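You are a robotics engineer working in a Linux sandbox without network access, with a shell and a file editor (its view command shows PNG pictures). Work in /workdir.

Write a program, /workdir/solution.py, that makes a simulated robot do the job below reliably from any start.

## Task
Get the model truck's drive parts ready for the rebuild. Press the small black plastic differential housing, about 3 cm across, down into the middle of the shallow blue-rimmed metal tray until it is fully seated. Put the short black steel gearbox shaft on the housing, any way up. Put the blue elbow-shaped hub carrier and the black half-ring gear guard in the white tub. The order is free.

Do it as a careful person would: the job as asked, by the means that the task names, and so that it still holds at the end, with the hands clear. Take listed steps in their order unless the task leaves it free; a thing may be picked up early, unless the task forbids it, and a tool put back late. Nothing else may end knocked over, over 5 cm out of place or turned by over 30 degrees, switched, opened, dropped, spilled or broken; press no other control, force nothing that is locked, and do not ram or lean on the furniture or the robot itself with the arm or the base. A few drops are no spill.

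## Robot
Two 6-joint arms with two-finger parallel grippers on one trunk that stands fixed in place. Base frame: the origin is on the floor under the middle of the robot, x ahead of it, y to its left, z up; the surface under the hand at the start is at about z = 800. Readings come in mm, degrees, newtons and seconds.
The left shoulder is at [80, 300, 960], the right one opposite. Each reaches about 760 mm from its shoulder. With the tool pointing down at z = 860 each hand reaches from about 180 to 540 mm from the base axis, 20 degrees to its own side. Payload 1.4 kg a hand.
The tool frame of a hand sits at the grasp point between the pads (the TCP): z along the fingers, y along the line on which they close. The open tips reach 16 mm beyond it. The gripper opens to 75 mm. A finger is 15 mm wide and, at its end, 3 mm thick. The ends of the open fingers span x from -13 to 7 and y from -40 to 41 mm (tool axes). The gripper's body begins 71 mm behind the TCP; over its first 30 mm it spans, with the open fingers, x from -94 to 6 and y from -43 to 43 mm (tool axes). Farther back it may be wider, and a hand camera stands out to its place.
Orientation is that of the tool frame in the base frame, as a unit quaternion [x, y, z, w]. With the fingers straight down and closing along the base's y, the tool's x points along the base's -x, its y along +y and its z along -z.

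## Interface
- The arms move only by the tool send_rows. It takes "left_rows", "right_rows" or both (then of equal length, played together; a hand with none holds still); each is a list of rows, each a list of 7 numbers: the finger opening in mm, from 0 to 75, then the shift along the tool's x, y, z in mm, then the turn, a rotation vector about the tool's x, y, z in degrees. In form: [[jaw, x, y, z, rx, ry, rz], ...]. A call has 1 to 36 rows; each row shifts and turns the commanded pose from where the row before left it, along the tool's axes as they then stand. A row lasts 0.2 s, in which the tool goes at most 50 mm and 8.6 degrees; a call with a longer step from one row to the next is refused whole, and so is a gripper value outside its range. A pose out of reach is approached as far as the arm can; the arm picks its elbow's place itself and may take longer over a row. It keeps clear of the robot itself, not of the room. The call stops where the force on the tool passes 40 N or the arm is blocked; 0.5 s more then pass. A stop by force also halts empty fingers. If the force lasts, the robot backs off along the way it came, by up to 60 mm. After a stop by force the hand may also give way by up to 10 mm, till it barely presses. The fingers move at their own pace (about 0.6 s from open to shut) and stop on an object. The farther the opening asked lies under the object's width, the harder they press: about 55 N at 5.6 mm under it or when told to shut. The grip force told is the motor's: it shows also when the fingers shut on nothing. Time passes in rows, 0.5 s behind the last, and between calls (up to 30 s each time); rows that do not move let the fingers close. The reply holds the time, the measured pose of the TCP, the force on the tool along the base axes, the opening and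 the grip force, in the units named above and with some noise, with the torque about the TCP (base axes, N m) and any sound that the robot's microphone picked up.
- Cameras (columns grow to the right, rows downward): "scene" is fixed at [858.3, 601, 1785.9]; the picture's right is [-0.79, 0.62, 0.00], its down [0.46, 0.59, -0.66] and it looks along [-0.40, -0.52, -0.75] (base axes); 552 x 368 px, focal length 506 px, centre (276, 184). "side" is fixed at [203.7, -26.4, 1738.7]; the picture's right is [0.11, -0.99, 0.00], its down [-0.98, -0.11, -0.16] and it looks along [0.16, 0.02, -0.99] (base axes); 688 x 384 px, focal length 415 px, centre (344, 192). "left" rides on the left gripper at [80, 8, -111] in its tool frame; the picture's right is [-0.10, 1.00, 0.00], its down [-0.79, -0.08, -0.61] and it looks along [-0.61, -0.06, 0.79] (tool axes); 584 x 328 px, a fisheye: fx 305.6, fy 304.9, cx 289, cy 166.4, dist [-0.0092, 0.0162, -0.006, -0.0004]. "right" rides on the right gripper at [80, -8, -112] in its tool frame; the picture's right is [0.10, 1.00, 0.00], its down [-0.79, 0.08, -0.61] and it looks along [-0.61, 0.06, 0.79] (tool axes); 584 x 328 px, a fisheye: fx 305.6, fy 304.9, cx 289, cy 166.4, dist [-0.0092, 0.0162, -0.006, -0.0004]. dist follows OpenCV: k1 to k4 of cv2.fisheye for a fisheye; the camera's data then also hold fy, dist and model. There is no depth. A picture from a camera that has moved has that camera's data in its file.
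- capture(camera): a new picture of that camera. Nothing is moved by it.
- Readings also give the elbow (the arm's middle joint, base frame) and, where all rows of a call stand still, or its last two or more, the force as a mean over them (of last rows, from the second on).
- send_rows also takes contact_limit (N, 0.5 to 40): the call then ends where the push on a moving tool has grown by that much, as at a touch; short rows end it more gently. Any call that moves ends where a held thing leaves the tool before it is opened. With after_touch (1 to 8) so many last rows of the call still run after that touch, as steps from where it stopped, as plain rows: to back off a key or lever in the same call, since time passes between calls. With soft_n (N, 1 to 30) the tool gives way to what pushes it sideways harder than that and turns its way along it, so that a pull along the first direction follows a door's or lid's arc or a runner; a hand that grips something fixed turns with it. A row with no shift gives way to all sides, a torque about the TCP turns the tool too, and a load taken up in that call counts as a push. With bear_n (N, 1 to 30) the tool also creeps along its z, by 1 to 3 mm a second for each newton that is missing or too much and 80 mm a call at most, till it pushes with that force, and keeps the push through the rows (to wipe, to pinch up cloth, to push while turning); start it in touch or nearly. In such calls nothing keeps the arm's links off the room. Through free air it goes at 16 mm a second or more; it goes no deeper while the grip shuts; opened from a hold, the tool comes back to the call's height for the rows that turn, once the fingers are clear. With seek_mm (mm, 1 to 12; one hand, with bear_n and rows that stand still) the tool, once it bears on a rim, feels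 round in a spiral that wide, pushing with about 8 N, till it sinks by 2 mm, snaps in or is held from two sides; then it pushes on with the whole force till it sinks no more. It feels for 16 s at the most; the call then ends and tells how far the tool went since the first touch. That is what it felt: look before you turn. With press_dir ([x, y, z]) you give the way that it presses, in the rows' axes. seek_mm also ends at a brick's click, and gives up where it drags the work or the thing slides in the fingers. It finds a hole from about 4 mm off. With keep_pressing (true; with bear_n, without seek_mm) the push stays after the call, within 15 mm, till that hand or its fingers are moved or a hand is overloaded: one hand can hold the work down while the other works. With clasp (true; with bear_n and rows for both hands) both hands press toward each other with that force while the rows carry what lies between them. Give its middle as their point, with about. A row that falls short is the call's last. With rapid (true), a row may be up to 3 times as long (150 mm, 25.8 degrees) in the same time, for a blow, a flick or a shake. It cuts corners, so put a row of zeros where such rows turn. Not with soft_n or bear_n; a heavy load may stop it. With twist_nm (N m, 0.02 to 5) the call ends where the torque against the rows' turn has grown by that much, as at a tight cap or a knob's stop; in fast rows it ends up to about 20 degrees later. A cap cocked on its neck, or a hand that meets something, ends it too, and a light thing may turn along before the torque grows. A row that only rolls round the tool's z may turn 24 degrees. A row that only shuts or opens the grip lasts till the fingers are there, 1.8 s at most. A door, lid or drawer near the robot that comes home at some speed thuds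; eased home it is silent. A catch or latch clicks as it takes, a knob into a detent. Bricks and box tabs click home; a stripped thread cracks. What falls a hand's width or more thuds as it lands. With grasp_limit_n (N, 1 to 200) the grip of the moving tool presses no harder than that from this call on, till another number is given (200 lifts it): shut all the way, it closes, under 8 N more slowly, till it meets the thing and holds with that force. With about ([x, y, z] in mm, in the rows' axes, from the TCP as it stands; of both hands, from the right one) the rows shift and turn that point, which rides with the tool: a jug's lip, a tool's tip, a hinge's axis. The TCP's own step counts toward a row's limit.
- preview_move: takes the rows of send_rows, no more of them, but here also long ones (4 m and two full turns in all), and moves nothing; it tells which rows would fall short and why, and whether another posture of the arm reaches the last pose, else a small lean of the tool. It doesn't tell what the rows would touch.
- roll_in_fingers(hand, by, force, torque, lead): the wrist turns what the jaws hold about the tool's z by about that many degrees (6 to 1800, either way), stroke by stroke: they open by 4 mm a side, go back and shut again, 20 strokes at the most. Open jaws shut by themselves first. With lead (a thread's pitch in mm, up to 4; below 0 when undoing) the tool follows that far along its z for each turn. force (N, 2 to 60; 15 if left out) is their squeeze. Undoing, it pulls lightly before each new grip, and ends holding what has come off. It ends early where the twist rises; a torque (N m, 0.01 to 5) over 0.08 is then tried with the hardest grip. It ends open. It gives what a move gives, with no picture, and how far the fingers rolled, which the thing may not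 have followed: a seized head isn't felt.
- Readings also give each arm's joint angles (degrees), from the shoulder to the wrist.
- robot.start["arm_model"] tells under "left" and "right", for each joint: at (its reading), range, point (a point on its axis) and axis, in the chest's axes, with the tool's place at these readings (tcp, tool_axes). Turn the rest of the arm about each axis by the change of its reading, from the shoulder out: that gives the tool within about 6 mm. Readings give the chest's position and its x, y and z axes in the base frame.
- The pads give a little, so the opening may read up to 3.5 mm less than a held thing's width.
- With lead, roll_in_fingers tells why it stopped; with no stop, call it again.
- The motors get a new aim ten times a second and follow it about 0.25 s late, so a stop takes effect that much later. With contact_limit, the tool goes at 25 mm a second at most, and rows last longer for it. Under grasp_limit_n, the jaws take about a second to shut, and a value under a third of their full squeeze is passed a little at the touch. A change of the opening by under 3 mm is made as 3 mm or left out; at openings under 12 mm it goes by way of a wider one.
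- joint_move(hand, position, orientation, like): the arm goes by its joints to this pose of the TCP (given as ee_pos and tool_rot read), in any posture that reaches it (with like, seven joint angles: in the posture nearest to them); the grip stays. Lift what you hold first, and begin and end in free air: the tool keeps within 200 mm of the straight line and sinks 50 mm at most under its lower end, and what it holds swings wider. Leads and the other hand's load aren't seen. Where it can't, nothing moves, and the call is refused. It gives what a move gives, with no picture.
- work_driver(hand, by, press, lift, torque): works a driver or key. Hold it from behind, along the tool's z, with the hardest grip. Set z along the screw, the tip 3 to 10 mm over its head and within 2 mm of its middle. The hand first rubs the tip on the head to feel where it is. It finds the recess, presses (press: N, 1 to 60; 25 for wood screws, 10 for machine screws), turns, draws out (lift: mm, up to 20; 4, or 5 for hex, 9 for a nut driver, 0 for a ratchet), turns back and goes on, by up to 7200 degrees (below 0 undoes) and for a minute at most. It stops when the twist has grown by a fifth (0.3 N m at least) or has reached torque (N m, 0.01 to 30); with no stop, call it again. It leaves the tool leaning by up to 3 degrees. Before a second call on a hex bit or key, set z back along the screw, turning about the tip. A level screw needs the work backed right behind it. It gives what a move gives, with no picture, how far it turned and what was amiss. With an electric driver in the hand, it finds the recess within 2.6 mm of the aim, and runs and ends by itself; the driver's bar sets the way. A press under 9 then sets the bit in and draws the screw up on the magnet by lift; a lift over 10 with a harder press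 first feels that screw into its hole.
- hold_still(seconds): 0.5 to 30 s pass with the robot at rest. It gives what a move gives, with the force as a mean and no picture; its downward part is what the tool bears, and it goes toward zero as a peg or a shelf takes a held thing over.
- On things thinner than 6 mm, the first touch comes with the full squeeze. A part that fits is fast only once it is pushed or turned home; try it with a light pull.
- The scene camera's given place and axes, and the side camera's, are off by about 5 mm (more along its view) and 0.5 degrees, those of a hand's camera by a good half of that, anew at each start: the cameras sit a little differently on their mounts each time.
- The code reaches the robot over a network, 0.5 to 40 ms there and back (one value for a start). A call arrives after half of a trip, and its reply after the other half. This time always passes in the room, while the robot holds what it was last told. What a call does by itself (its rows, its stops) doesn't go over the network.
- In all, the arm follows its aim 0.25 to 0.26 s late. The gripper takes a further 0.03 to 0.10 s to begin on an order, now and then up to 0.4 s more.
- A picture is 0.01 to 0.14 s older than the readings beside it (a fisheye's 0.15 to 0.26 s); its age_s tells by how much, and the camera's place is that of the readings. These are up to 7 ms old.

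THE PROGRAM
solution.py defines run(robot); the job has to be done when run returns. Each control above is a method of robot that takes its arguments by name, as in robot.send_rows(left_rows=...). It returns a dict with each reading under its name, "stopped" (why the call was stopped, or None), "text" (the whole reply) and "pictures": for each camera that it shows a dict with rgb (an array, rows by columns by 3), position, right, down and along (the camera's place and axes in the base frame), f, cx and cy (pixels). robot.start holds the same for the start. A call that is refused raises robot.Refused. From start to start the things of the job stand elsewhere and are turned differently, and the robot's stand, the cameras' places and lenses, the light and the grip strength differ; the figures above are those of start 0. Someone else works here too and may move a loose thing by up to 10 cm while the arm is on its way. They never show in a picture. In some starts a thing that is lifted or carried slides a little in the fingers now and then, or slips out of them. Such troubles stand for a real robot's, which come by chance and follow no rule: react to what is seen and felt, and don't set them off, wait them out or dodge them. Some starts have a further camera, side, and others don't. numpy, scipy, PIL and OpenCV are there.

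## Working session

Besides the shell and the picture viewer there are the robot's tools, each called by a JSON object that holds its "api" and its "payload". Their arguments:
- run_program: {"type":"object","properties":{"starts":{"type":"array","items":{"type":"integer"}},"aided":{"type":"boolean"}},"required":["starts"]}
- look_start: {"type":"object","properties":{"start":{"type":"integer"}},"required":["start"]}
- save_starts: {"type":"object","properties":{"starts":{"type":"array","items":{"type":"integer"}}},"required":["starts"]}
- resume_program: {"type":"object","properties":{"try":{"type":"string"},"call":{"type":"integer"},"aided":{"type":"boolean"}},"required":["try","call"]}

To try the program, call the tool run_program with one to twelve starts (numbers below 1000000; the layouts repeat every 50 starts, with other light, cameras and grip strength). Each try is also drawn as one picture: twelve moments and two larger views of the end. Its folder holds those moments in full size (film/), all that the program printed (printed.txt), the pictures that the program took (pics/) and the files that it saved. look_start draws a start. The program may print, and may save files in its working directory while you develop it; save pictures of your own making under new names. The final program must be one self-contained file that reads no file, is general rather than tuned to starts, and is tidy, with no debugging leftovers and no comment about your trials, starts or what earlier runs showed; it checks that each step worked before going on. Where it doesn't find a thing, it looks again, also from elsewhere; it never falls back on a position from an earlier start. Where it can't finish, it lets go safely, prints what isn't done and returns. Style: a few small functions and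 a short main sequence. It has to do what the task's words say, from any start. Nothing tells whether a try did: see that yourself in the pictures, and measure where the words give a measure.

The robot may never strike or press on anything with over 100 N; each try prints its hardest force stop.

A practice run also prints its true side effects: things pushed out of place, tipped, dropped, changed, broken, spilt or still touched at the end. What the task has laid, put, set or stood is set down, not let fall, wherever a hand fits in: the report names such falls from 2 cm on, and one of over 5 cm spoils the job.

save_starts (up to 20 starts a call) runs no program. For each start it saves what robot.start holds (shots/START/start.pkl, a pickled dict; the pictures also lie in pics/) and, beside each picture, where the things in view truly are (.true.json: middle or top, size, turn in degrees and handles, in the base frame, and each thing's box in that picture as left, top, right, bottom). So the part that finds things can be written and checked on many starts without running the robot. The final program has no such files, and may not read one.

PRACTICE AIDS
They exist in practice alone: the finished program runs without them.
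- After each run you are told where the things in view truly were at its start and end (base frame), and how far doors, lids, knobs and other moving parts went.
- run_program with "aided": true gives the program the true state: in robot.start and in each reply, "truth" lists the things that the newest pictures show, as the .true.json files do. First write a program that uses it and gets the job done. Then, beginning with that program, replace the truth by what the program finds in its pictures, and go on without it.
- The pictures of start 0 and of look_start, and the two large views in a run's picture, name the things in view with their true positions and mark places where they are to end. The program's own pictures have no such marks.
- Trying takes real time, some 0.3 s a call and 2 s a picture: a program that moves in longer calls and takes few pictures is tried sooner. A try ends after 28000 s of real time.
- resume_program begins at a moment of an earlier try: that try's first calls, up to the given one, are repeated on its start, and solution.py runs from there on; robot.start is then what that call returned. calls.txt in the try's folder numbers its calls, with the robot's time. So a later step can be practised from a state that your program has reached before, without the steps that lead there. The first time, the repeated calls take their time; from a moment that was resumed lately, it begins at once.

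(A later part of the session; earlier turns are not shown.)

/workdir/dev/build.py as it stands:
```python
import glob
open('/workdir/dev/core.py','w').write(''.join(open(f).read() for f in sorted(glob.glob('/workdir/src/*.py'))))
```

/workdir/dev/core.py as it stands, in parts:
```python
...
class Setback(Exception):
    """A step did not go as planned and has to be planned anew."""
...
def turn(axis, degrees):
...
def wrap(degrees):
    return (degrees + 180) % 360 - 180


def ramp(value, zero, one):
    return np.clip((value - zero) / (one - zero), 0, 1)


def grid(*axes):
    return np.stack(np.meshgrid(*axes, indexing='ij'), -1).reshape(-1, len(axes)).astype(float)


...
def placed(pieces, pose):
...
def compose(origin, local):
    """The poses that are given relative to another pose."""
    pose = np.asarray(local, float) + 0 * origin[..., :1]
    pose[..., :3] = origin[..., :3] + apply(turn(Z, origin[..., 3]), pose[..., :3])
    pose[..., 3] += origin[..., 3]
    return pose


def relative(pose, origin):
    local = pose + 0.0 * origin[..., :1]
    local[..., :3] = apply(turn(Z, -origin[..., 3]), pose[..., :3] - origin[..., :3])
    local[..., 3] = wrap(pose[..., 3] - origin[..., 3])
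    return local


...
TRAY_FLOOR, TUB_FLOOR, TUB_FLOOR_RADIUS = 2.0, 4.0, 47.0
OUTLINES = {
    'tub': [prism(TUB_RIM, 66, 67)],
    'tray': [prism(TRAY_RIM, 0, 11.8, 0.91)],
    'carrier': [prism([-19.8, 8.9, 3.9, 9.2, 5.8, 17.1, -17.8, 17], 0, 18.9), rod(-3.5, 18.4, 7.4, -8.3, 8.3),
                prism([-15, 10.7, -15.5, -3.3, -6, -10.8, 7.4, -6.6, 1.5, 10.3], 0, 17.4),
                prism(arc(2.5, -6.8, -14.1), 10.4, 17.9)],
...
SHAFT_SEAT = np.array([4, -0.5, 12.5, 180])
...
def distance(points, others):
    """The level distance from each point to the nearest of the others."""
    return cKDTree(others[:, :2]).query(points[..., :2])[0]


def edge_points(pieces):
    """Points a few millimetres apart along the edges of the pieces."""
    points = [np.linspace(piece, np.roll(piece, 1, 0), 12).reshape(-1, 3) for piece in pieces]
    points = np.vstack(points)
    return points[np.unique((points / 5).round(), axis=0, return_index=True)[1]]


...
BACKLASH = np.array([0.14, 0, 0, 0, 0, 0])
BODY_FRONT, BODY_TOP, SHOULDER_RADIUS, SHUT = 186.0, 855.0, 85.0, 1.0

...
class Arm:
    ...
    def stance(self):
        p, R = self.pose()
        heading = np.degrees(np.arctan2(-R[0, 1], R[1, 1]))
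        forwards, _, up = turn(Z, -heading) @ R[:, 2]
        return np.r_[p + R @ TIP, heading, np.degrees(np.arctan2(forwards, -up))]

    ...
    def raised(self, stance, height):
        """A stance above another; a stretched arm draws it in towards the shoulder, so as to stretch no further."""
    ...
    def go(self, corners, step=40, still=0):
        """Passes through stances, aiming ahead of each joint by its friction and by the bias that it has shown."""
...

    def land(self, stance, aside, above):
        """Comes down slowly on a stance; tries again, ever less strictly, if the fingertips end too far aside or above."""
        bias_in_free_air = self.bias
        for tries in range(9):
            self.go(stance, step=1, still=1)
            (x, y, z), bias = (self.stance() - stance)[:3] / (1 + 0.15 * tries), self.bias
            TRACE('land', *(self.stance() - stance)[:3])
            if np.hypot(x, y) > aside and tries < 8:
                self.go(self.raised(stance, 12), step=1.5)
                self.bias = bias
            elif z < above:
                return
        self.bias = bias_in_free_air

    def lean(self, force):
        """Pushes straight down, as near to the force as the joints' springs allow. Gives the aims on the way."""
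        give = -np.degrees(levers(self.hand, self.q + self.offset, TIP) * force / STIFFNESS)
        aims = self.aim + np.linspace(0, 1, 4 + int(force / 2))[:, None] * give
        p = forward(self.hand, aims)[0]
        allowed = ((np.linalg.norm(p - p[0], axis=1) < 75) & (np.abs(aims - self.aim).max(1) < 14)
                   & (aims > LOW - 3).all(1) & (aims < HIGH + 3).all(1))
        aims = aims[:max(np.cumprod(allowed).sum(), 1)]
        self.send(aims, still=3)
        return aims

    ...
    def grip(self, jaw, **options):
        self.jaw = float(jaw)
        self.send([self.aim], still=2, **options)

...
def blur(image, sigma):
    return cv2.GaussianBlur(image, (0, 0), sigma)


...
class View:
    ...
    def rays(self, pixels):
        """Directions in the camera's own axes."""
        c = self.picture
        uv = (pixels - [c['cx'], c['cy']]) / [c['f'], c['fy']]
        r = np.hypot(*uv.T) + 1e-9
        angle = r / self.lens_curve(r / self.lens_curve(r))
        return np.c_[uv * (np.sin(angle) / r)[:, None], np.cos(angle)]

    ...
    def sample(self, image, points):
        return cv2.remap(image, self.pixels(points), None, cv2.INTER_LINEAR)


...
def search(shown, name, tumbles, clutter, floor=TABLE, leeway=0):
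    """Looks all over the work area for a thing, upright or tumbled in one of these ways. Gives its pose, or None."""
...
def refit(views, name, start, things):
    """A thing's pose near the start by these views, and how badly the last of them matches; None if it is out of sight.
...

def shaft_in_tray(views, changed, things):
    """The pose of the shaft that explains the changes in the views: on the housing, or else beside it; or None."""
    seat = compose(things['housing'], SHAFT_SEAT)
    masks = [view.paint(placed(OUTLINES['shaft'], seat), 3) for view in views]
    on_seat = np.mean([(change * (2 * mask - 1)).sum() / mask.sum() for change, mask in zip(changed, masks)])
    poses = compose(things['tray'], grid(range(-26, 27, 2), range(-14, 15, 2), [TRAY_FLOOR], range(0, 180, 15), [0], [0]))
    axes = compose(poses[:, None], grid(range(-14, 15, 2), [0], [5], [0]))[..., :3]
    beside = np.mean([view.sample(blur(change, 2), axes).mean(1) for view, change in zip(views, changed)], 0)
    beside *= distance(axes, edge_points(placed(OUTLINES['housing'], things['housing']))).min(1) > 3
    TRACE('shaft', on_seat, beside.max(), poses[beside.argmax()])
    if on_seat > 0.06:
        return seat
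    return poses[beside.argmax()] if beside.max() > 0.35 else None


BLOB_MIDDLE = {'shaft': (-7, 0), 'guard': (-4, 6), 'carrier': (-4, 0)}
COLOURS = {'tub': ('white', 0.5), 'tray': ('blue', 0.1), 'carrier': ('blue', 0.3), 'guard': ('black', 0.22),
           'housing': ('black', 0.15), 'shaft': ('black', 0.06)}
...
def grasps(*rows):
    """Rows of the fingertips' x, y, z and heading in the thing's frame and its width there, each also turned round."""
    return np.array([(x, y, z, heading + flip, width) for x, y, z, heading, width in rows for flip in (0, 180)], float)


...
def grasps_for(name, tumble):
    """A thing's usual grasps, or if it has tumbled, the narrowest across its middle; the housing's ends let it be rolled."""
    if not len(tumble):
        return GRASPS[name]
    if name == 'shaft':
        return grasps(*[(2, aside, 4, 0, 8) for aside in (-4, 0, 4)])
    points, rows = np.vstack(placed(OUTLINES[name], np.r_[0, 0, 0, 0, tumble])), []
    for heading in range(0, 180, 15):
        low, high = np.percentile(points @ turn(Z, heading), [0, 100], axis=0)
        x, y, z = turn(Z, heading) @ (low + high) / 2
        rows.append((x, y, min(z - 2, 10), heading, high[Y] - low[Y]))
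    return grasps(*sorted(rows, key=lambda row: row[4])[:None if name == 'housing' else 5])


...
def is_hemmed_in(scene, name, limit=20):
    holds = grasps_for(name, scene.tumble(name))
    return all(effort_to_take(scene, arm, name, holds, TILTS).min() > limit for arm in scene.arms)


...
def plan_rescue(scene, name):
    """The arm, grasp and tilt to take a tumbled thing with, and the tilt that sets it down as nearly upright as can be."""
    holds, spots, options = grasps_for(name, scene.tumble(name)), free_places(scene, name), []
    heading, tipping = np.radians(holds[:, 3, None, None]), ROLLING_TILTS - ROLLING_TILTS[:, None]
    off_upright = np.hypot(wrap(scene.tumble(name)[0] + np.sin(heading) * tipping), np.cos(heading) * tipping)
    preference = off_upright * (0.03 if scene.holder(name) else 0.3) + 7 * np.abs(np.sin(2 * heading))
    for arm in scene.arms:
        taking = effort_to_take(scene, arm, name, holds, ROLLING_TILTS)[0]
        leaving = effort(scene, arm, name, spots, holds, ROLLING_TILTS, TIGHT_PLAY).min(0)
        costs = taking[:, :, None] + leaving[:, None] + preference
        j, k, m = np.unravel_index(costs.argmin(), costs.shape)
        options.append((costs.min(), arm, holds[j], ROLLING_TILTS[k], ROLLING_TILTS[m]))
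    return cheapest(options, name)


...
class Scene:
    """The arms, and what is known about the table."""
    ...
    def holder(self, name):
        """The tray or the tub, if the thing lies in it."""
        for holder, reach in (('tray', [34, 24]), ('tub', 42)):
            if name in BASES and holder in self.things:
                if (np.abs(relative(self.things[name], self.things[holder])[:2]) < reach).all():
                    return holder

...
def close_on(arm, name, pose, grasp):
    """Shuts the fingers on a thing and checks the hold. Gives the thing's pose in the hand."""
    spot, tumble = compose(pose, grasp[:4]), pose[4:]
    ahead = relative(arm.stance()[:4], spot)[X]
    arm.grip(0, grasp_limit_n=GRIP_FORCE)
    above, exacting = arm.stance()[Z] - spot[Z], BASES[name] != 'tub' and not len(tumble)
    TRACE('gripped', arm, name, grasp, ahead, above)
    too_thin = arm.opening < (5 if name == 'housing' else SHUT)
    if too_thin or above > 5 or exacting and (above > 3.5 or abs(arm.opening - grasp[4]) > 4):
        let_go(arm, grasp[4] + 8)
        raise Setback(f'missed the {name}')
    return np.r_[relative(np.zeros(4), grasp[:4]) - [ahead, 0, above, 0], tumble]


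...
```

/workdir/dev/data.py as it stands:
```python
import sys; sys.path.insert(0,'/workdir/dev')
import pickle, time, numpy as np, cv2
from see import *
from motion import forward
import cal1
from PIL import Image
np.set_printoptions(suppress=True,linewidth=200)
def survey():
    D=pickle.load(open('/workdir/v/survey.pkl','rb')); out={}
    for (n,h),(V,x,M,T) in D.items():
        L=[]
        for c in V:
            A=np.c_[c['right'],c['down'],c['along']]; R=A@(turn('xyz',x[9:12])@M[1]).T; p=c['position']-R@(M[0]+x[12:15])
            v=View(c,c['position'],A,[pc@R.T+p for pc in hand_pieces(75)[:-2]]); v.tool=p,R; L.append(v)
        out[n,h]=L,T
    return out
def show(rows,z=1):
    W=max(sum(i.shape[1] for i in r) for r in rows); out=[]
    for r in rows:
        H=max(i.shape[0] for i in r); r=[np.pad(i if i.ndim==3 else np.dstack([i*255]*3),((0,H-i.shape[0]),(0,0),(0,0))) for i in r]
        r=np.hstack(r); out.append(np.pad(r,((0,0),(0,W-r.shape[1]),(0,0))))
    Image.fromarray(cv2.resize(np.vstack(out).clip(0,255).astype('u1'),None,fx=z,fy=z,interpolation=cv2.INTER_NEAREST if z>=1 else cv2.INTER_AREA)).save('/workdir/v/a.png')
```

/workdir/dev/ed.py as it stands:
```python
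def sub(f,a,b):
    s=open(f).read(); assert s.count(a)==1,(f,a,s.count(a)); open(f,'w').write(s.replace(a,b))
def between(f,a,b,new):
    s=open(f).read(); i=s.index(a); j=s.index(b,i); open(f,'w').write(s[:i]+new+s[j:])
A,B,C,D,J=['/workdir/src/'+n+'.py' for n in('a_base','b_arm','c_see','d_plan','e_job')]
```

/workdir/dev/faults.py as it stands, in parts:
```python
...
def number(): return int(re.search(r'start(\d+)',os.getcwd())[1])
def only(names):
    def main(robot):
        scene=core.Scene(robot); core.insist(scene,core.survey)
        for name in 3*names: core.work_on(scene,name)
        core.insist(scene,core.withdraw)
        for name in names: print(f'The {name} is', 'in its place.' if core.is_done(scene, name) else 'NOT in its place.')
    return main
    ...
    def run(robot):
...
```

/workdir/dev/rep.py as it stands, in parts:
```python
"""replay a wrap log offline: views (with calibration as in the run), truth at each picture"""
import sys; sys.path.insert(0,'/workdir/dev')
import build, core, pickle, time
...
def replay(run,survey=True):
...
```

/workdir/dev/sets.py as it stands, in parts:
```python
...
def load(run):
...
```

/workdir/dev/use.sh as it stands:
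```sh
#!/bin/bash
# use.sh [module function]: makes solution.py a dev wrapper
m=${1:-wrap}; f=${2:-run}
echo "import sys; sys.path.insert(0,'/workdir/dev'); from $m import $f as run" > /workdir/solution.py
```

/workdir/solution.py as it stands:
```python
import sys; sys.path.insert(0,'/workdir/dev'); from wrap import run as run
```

View /workdir/v/a.png

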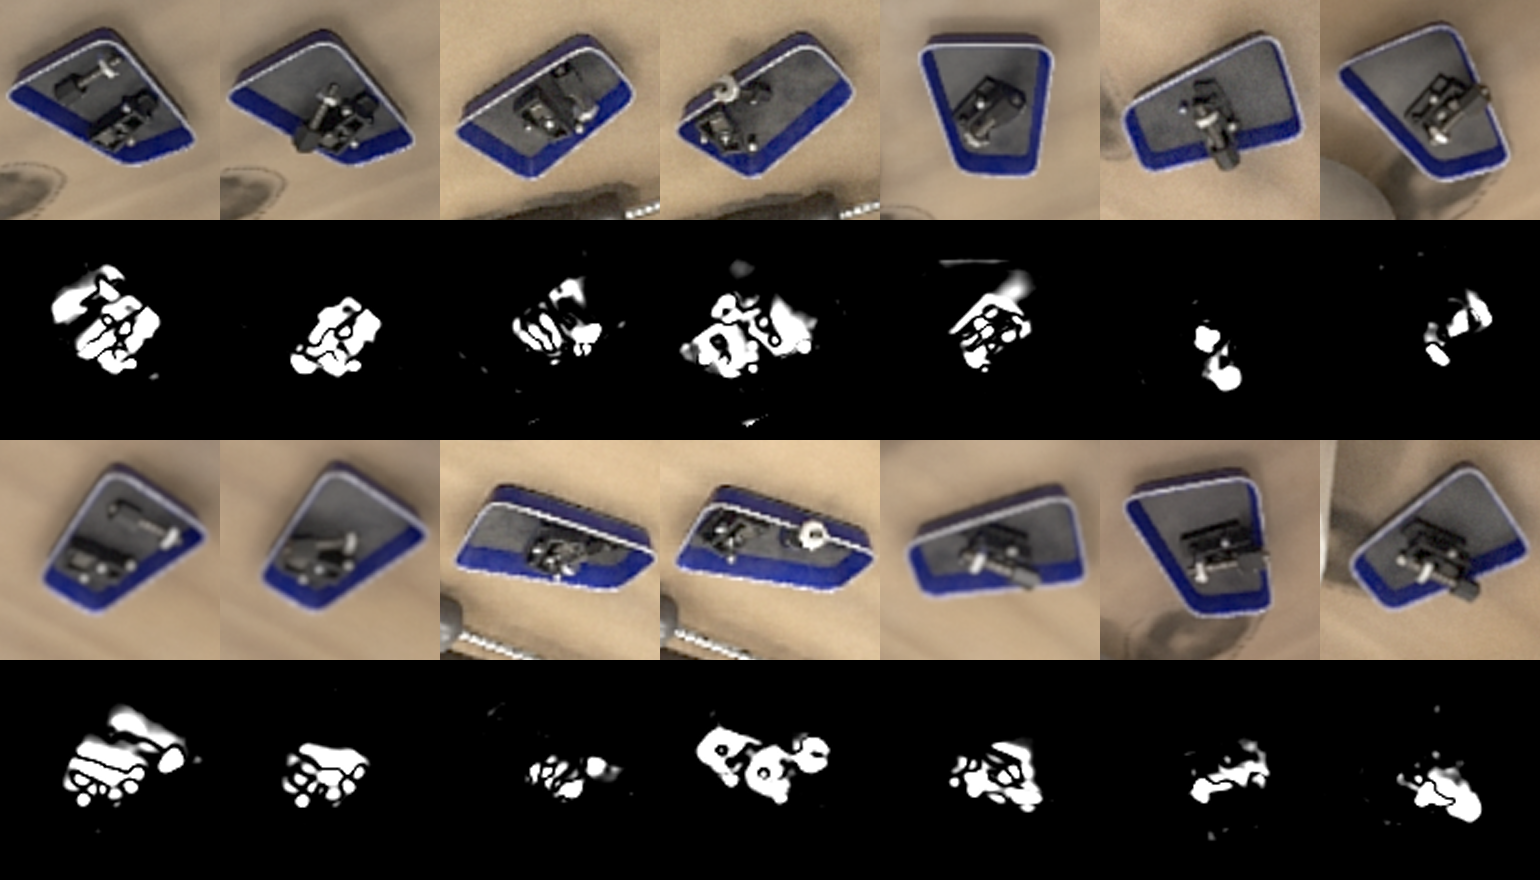

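```bash
cd /workdir && cat > dev/mk_pairs.py <<'E'
"""aligned before/after crops of v/checks -> v/pairs2.pkl (small)"""
import sys; sys.path.insert(0,'/workdir/dev')
from rep import *
import glob,os,copy
f='/workdir/v/pairs2.pkl'; S=pickle.load(open(f,'rb')) if os.path.exists(f) else {}
for p in sorted(glob.glob('/workdir/v/checks/*.pkl')):
    key=os.path.basename(p)[:-4]
    if key in S: continue
    b,a,things,T=pickle.load(open(p,'rb')); b={v.hand:v for v in b}; out=[]
    for after in a:
        before=b[after.hand]
        then, now = (refit([view], 'tray', things['tray'], things)[0] for view in (before, after))
        rgb = after.picture['rgb'].astype(np.float32)
        ways = after.rays(grid(*map(range, rgb.shape[:2]))[:, ::-1]).reshape(rgb.shape) @ after.axes.T
        at_rim = after.at + ways * (now[Z] + 12 - after.at[Z]) / np.minimum(ways[..., Z:], -0.01)
        local = (at_rim - now[:3]) @ turn(Z, now[3])
        earlier = before.sample(before.picture['rgb'].astype(np.float32), placed([local], then)[0])
        near=(np.abs(local[..., :2]) < [50, 40]).all(-1)
        w=copy.copy(after); w.picture={k:x for k,x in after.picture.items() if k!='truth'}; w.maps=w.free=w.clutter=None
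        out.append((w,earlier.round().astype('u1'),near))
    S[key]=(out,things,T)
pickle.dump(S,open(f,'wb'))
E
python dev/mk_pairs.py; rm v/changes.pkl; cat > dev/t_check.py <<'E'
import sys; sys.path.insert(0,'/workdir/dev')
from rep import *
S=pickle.load(open('/workdir/v/pairs2.pkl','rb'))
def chg(v,earlier,near,k):
    a,b=(np.log(blur(x.astype('f4'),1.3)+15) for x in (v.picture['rgb'],earlier)); a-=np.median((a-b)[near],0)
    K=cv2.getStructuringElement(cv2.MORPH_ELLIPSE,(k,k))
    return ramp(np.maximum(a-cv2.dilate(b,K),cv2.erode(b,K)-a).max(-1),*R_)*near
for k,R_ in ((1,(.18,.4)),(3,(.15,.35)),(5,(.12,.3)),(7,(.1,.3)),(9,(.1,.25))):
  rows=[]
  for key,(out,th,T) in S.items():
    views=[o[0] for o in out]; ch=[chg(*o,k).astype('f4') for o in out]
    rel=relative(T['shaft'][:4],T['housing'][:4]); on=np.hypot(*rel[:2])<13 and T['shaft'][2]>802.5 and abs(rel[1])<8
    seat=compose(th['housing'],SHAFT_SEAT)
    def along(poses):
        axes=compose(poses[:,None],grid(range(-14,15,2),[0],[5],[0]))[...,:3]
        return np.array([v.sample(blur(c,2),axes).mean(1) for v,c in zip(views,ch)]),axes
    P=compose(th['tray'],grid(range(-26,27,2),range(-14,15,2),[TRAY_FLOOR],range(0,180,15)))
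    b,axes=along(P); b=b*(distance(axes,edge_points(placed(OUTLINES['housing'],th['housing']))).min(1)>3)
    o,_=along(compose(seat,grid(range(-4,5,2),range(-4,5),[0],range(-15,16,15))))
    rows.append((on,o.mean(0).max(),b.mean(0).max(),o.min(0).max(),b.min(0).max()))
  r=np.array(rows); p=r[:,0]>0; np.set_printoptions(precision=2)
  print(k)
  for nm,d in (('mean',r[:,1]-r[:,2]),('min',r[:,3]-r[:,4])): print('  ',nm,np.sort(d[~p])[-5:],np.sort(d[p])[:5])
  print('   on',np.sort(r[~p,1]),np.sort(r[p,1])[:4],' beside',np.sort(r[~p,2])[:4],np.sort(r[p,2])[-4:])
E
python dev/t_check.py
```

```text
1
   mean [-0.25 -0.12 -0.06 -0.05 -0.03] [0.11 0.17 0.18 0.21 0.21]
   min [-0.16 -0.12 -0.11  0.01  0.02] [0.1  0.18 0.23 0.24 0.24]
   on [0.02 0.06 0.23 0.24 0.24 0.28 0.45 0.62 0.62 0.67] [0.55 0.58 0.58 0.59]  beside [0.48 0.49 0.52 0.61] [0.52 0.54 0.55 0.56]
3
   mean [-0.29 -0.23 -0.22 -0.12 -0.11] [-0.    0.15  0.16  0.16  0.17]
   min [-0.24 -0.24 -0.21 -0.11  0.02] [-0.02  0.18  0.19  0.19  0.19]
   on [0.01 0.03 0.12 0.12 0.17 0.2  0.33 0.51 0.52 0.54] [0.41 0.42 0.43 0.44]  beside [0.45 0.46 0.54 0.58] [0.45 0.45 0.46 0.55]
5
   mean [-0.37 -0.34 -0.33 -0.21 -0.15] [-0.06  0.06  0.07  0.08  0.08]
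   min [-0.45 -0.36 -0.3  -0.26  0.02] [-0.1   0.08  0.09  0.1   0.1 ]
   on [0.01 0.02 0.04 0.05 0.12 0.18 0.19 0.3  0.41 0.45] [0.28 0.3  0.3  0.3 ]  beside [0.4  0.45 0.56 0.56] [0.38 0.39 0.42 0.49]
7
   mean [-0.41 -0.37 -0.31 -0.22 -0.17] [0.01 0.01 0.03 0.04 0.04]
   min [-0.43 -0.37 -0.29 -0.26  0.01] [-0.08 -0.    0.01  0.03  0.04]
   on [0.01 0.01 0.02 0.03 0.1  0.12 0.16 0.17 0.33 0.37] [0.19 0.2  0.2  0.2 ]  beside [0.34 0.41 0.5  0.51] [0.34 0.35 0.35 0.39]
9
   mean [-0.39 -0.38 -0.28 -0.2  -0.19] [-0.05 -0.01 -0.    0.    0.  ]
   min [-0.49 -0.25 -0.24 -0.19  0.01] [-0.06 -0.05 -0.02 -0.02  0.  ]
   on [0.01 0.01 0.02 0.02 0.06 0.1  0.1  0.14 0.25 0.25] [0.11 0.11 0.12 0.13]  beside [0.26 0.38 0.42 0.44] [0.3  0.31 0.31 0.36]
```

```bash
cd /workdir && python - <<'E'
import re,glob,numpy as np
seqs=[]
for f in sorted(glob.glob('runs/06[4-6]*/trace.txt'))+sorted(glob.glob('runs/06[0-2]*/trace.txt')):
    cur=[]; plan=''
    for l in open(f):
        if 'PLAN' in l: plan=l.split()[3]+' '+('tub' if ' tub ' in l else '')
        m=re.search(r' land \[(.*)\]',l)
        if m: cur.append(np.array(m[1].split(),float))
        elif cur: seqs.append((f[5:-10],plan,l.split()[2] if len(l.split())>2 else l,np.array(cur))); cur=[]
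print(len(seqs))
np.set_printoptions(precision=0,suppress=True,linewidth=200)
for f,p,n,s in seqs:
    if s[:,2].max()>6.5 or np.hypot(*s[:,:2].T).max()>8: print(f,p,n,'z',s[:,2],'xy',np.hypot(*s[:,:2].T))
E
rm -rf v/checks
```

```text
631
064_start112 carrier tub placed z [8. 7. 6. 6.] xy [1. 0. 0. 1.]
064_start114 carrier tub placed z [7. 8. 8. 7. 7. 7.] xy [1. 1. 2. 2. 3. 3.]
064_start115 carrier tub placed z [7. 7. 6. 6. 6.] xy [2. 2. 2. 2. 2.]
064_start116 carrier tub placed z [ 2.  1.  8. -5.] xy [ 5. 14.  2.  2.]
065_start116 carrier tub placed z [7. 7. 6. 5.] xy [0. 3. 4. 3.]
065_start121 carrier tub placed z [9. 8. 7. 7. 7. 7.] xy [2. 1. 7. 1. 1. 1.]
066_start130 housing  placed z [8. 7. 7. 6. 6. 6. 5.] xy [1. 3. 3. 3. 3. 4. 5.]
066_start132 shaft  gripped z [14. 13. 12. 13. 12. 12. 12. 12. 12.] xy [6. 7. 8. 7. 7. 7. 7. 7. 6.]
066_start132 shaft  gripped z [12. 11. 10. 10.  9.  9.  8.  8.  8.] xy [19. 27. 27. 27. 26. 25. 25. 24. 24.]
066_start137 carrier tub placed z [ 9. -6.] xy [4. 3.]
066_start137 housing  gripped z [7. 1.] xy [3. 2.]
066_start139 carrier tub placed z [ 7. -4.] xy [3. 2.]
060_start76 housing  gripped z [9. 8. 8. 8. 8.] xy [6. 3. 3. 2. 3.]
060_start76 housing  placed z [7. 7. 7. 5. 7.] xy [4. 3. 2. 5. 2.]
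060_start76 housing  placed z [10.  7.  5.  4.  4.] xy [1. 3. 3. 1. 1.]
060_start77 housing  gripped z [ 8. -1.] xy [5. 2.]
060_start80 housing  gripped z [7. 4. 4. 3. 3.] xy [3. 3. 1. 1. 1.]
060_start80 housing  placed z [9. 8. 8. 8. 8.] xy [1. 1. 1. 1. 1.]
060_start80 housing  placed z [1. 4. 9. 2.] xy [2. 2. 4. 1.]
060_start83 housing  placed z [7. 6. 6. 6. 6.] xy [3. 3. 3. 3. 3.]
060_start83 housing  gripped z [9. 9. 8. 8. 8.] xy [1. 1. 1. 1. 1.]
060_start83 housing  gripped z [9. 9. 8. 8. 8.] xy [4. 6. 6. 6. 6.]
060_start83 housing  gripped z [10.  9.  8.  8.  8.] xy [3. 6. 9. 9. 8.]
060_start87 housing  gripped z [-8. -8. -8. -8. -8.] xy [31. 26. 30. 28. 31.]
060_start87 housing  gripped z [9. 2.] xy [3. 0.]
060_start87 housing  placed z [12. 11. 10.  8.  8.] xy [0. 1. 0. 1. 1.]
061_start71 shaft  gripped z [8. 8. 8. 8. 7.] xy [1. 1. 1. 1. 1.]
061_start83 guard  placed z [8. 8. 7. 6. 6.] xy [1. 1. 1. 1. 1.]
061_start87 carrier tub placed z [8. 8. 7. 6. 6.] xy [2. 5. 3. 4. 2.]
061_start88 carrier tub placed z [7. 7. 7. 6. 6.] xy [2. 3. 4. 4. 4.]
062_start105 carrier tub placed z [8. 5. 4.] xy [3. 4. 4.]
062_start108 carrier tub placed z [8. 9. 8. 8. 7.] xy [1. 1. 1. 1. 1.]
062_start108 shaft  placed z [-1. -0.  6.  6.  7.] xy [2. 1. 2. 1. 4.]
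062_start109 housing  placed z [1. 5. 6. 5. 9.] xy [2. 4. 4. 3. 5.]
062_start109 housing  gripped z [7. 2.] xy [6. 1.]
```

```bash
cd /workdir && python - <<'E'
import sys; sys.path.insert(0,'/workdir/dev')
from ed import *
between(C,"def shaft_in_tray(","BLOB_MIDDLE =",'''def shaft_in_tray(views, changed, things):
    """The pose of the shaft that best explains the changes in the views: on the housing, or beside it; or None."""
    def likeliest(poses, gap):
        axes = compose(poses[:, None], grid(range(-14, 15, 2), [0], [5], [0]))[..., :3]
        scores = np.mean([view.sample(blur(change, 2), axes).mean(1) for view, change in zip(views, changed)], 0)
        scores *= distance(axes, edge_points(placed(OUTLINES['housing'], things['housing']))).min(1) >= gap
        return scores.max(), poses[scores.argmax()]

    seats = compose(compose(things['housing'], SHAFT_SEAT), grid(range(-4, 5, 2), range(-4, 5), [0], [-15, 0, 15]))
    floor = compose(things['tray'], grid(range(-26, 27, 2), range(-14, 15, 2), [TRAY_FLOOR], range(0, 180, 15), [0], [0]))
    (on_top, seat), (beside, fallen) = likeliest(seats, 0), likeliest(floor, 3)
    TRACE('shaft', on_top, beside, fallen)
    if max(on_top, beside) > 0.35:
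        return seat if on_top > beside + 0.04 else fallen


''')
sub(D,"""        return grasps(*[(2, aside, 4, 0, 8) for aside in (-4, 0, 4)])
""","""        return grasps(*[(2, aside, 4, 0, 8) for aside in (-4, 0, 4)], (0, 0, 4, 90, 32))
""")
sub(D,'''    """A thing's usual grasps, or if it has tumbled, the narrowest across its middle; the housing's ends let it be rolled."""
''','''    """A thing's usual grasps, or if it has tumbled or is hemmed in, the narrowest across its middle.

    The shaft can also be taken by its ends, and the housing's ends let it be rolled.
    """
''')
sub(D,"""    preference = off_upright * (0.03 if scene.holder(name) else 0.3) + 7 * np.abs(np.sin(2 * heading))
""","""    askew = 7 * np.abs(np.sin(2 * heading)) + 5 * np.abs(np.sin(heading)) * (name == 'shaft')
    preference = off_upright * (0.03 if scene.holder(name) else 0.3) + askew
""")
between(B,"    def land(","    def lean(",'''    def land(self, stance, aside, above):
        """Comes down slowly on a stance; tries again, ever less strictly, if the fingertips end too far aside or above.

        Where they end far off twice running, something is in their way, and it gives up.
        """
        bias_in_free_air, misses = self.bias, []
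        for tries in range(9):
            self.go(stance, step=1, still=1)
            misses.append((self.stance() - stance)[:3])
            TRACE('land', *misses[-1])
            (x, y, z), bias = misses[-1] / (1 + 0.15 * tries), self.bias
            if tries and np.linalg.norm(misses[-2:], axis=1).min() > BLOCKED:
                break
            if np.hypot(x, y) > aside and tries < 8:
                self.go(self.raised(stance, 12), step=1.5)
                self.bias = bias
            elif z < above:
                return
        self.bias = bias_in_free_air

''')
sub(B,"BODY_FRONT, BODY_TOP, SHOULDER_RADIUS, SHUT = 186.0, 855.0, 85.0, 1.0","BODY_FRONT, BODY_TOP, SHOULDER_RADIUS, SHUT, BLOCKED = 186.0, 855.0, 85.0, 1.0, 9.0")
sub(J,"""    ahead = relative(arm.stance()[:4], spot)[X]
    arm.grip(0""","""    ahead, aside, above, _ = relative(arm.stance()[:4], spot)
    if np.linalg.norm([ahead, aside, above]) > BLOCKED:
        raise Setback(f'something is in the way to the {name}')
    arm.grip(0""")
E
python dev/build.py; cat > /tmp/t.py <<'E'
import sys; sys.path.insert(0,'/workdir/dev')
from rep import *
S=pickle.load(open('/workdir/v/pairs2.pkl','rb')); res=Counter()
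for key,(out,th,T) in S.items():
    views=[o[0] for o in out]; ch=[]
    for v,e,near in out:
        c=np.log((blur(v.picture['rgb'].astype('f4'),1.3)+15)/(blur(e.astype('f4'),1.3)+15)); ch.append(ramp(np.abs(c-np.median(c[near],0)).max(-1),.18,.4)*near)
    rel=relative(T['shaft'][:4],T['housing'][:4]); on=np.hypot(*rel[:2])<13 and T['shaft'][2]>802.5 and abs(rel[1])<8
    p=shaft_in_tray(views,ch,th); res[bool(on),None if p is None else len(p)]+=1
print(res)
arms,V,N=replay('066_start134'); k=[k for i,k in N if k['kind']=='refit'][-1]
class Rb: start=pickle.load(open('/workdir/runs/066_start134/log.pkl','rb'))[0][2]
sc=Scene(Rb); sc.arms=list(arms.values()); sc.things={**k['things'],'housing':k['pose']}; sc.clutter=[k for i,k in N if k['kind']=='survey'][0]['clutter']
core.TRACE=lambda *a:print(a[:3],*a[4:])
print(sc.things, is_hemmed_in(sc,'shaft')); sc.things['shaft']=np.r_[sc.things['shaft'][:4],0,0]; print(plan_rescue(sc,'shaft')[0].hand)
E
python /tmp/t.py
```

```text
Counter({(True, 4): 115, (False, 6): 10})
{'shaft': array([ 425.4, -178.5,  800. ,  520.1]), 'tub': array([ 452.6, -115.4,  800. ,    0. ]), 'tray': array([521.3,  -2. , 798.6, 471.9]), 'housing': array([519.7,  -1.5, 800.6, 397.1])} True
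('plan', 'shaft', np.float64(9.437769088006032)) [  0.   0.   4. 270.  32.] 45 45
right
```

```bash
cd /workdir && cat >> dev/faults.py <<'E'
def by_ends(robot):
    """the shaft is first moved by its ends"""
    hem,gf=core.is_hemmed_in,core.grasps_for; state=[0]
    def hemmed(scene,name,limit=20):
        if name=='shaft' and not state[0]: state[0]=1; return True
        return hem(scene,name,limit)
    core.is_hemmed_in=hemmed; core.grasps_for=lambda n,t: gf(n,t)[-2:] if n=='shaft' and len(t) else gf(n,t)
    try: wrap.run(robot,only(('housing','shaft')))
    finally: core.is_hemmed_in,core.grasps_for=hem,gf
def mixed(robot):
    n=number(); {134:wrap.run,151:by_ends,152:by_ends,153:by_ends}.get(n,shaft_off)(robot)
E
dev/use.sh faults mixed; cp -r src v/src_067
```

```text
(no output)
```

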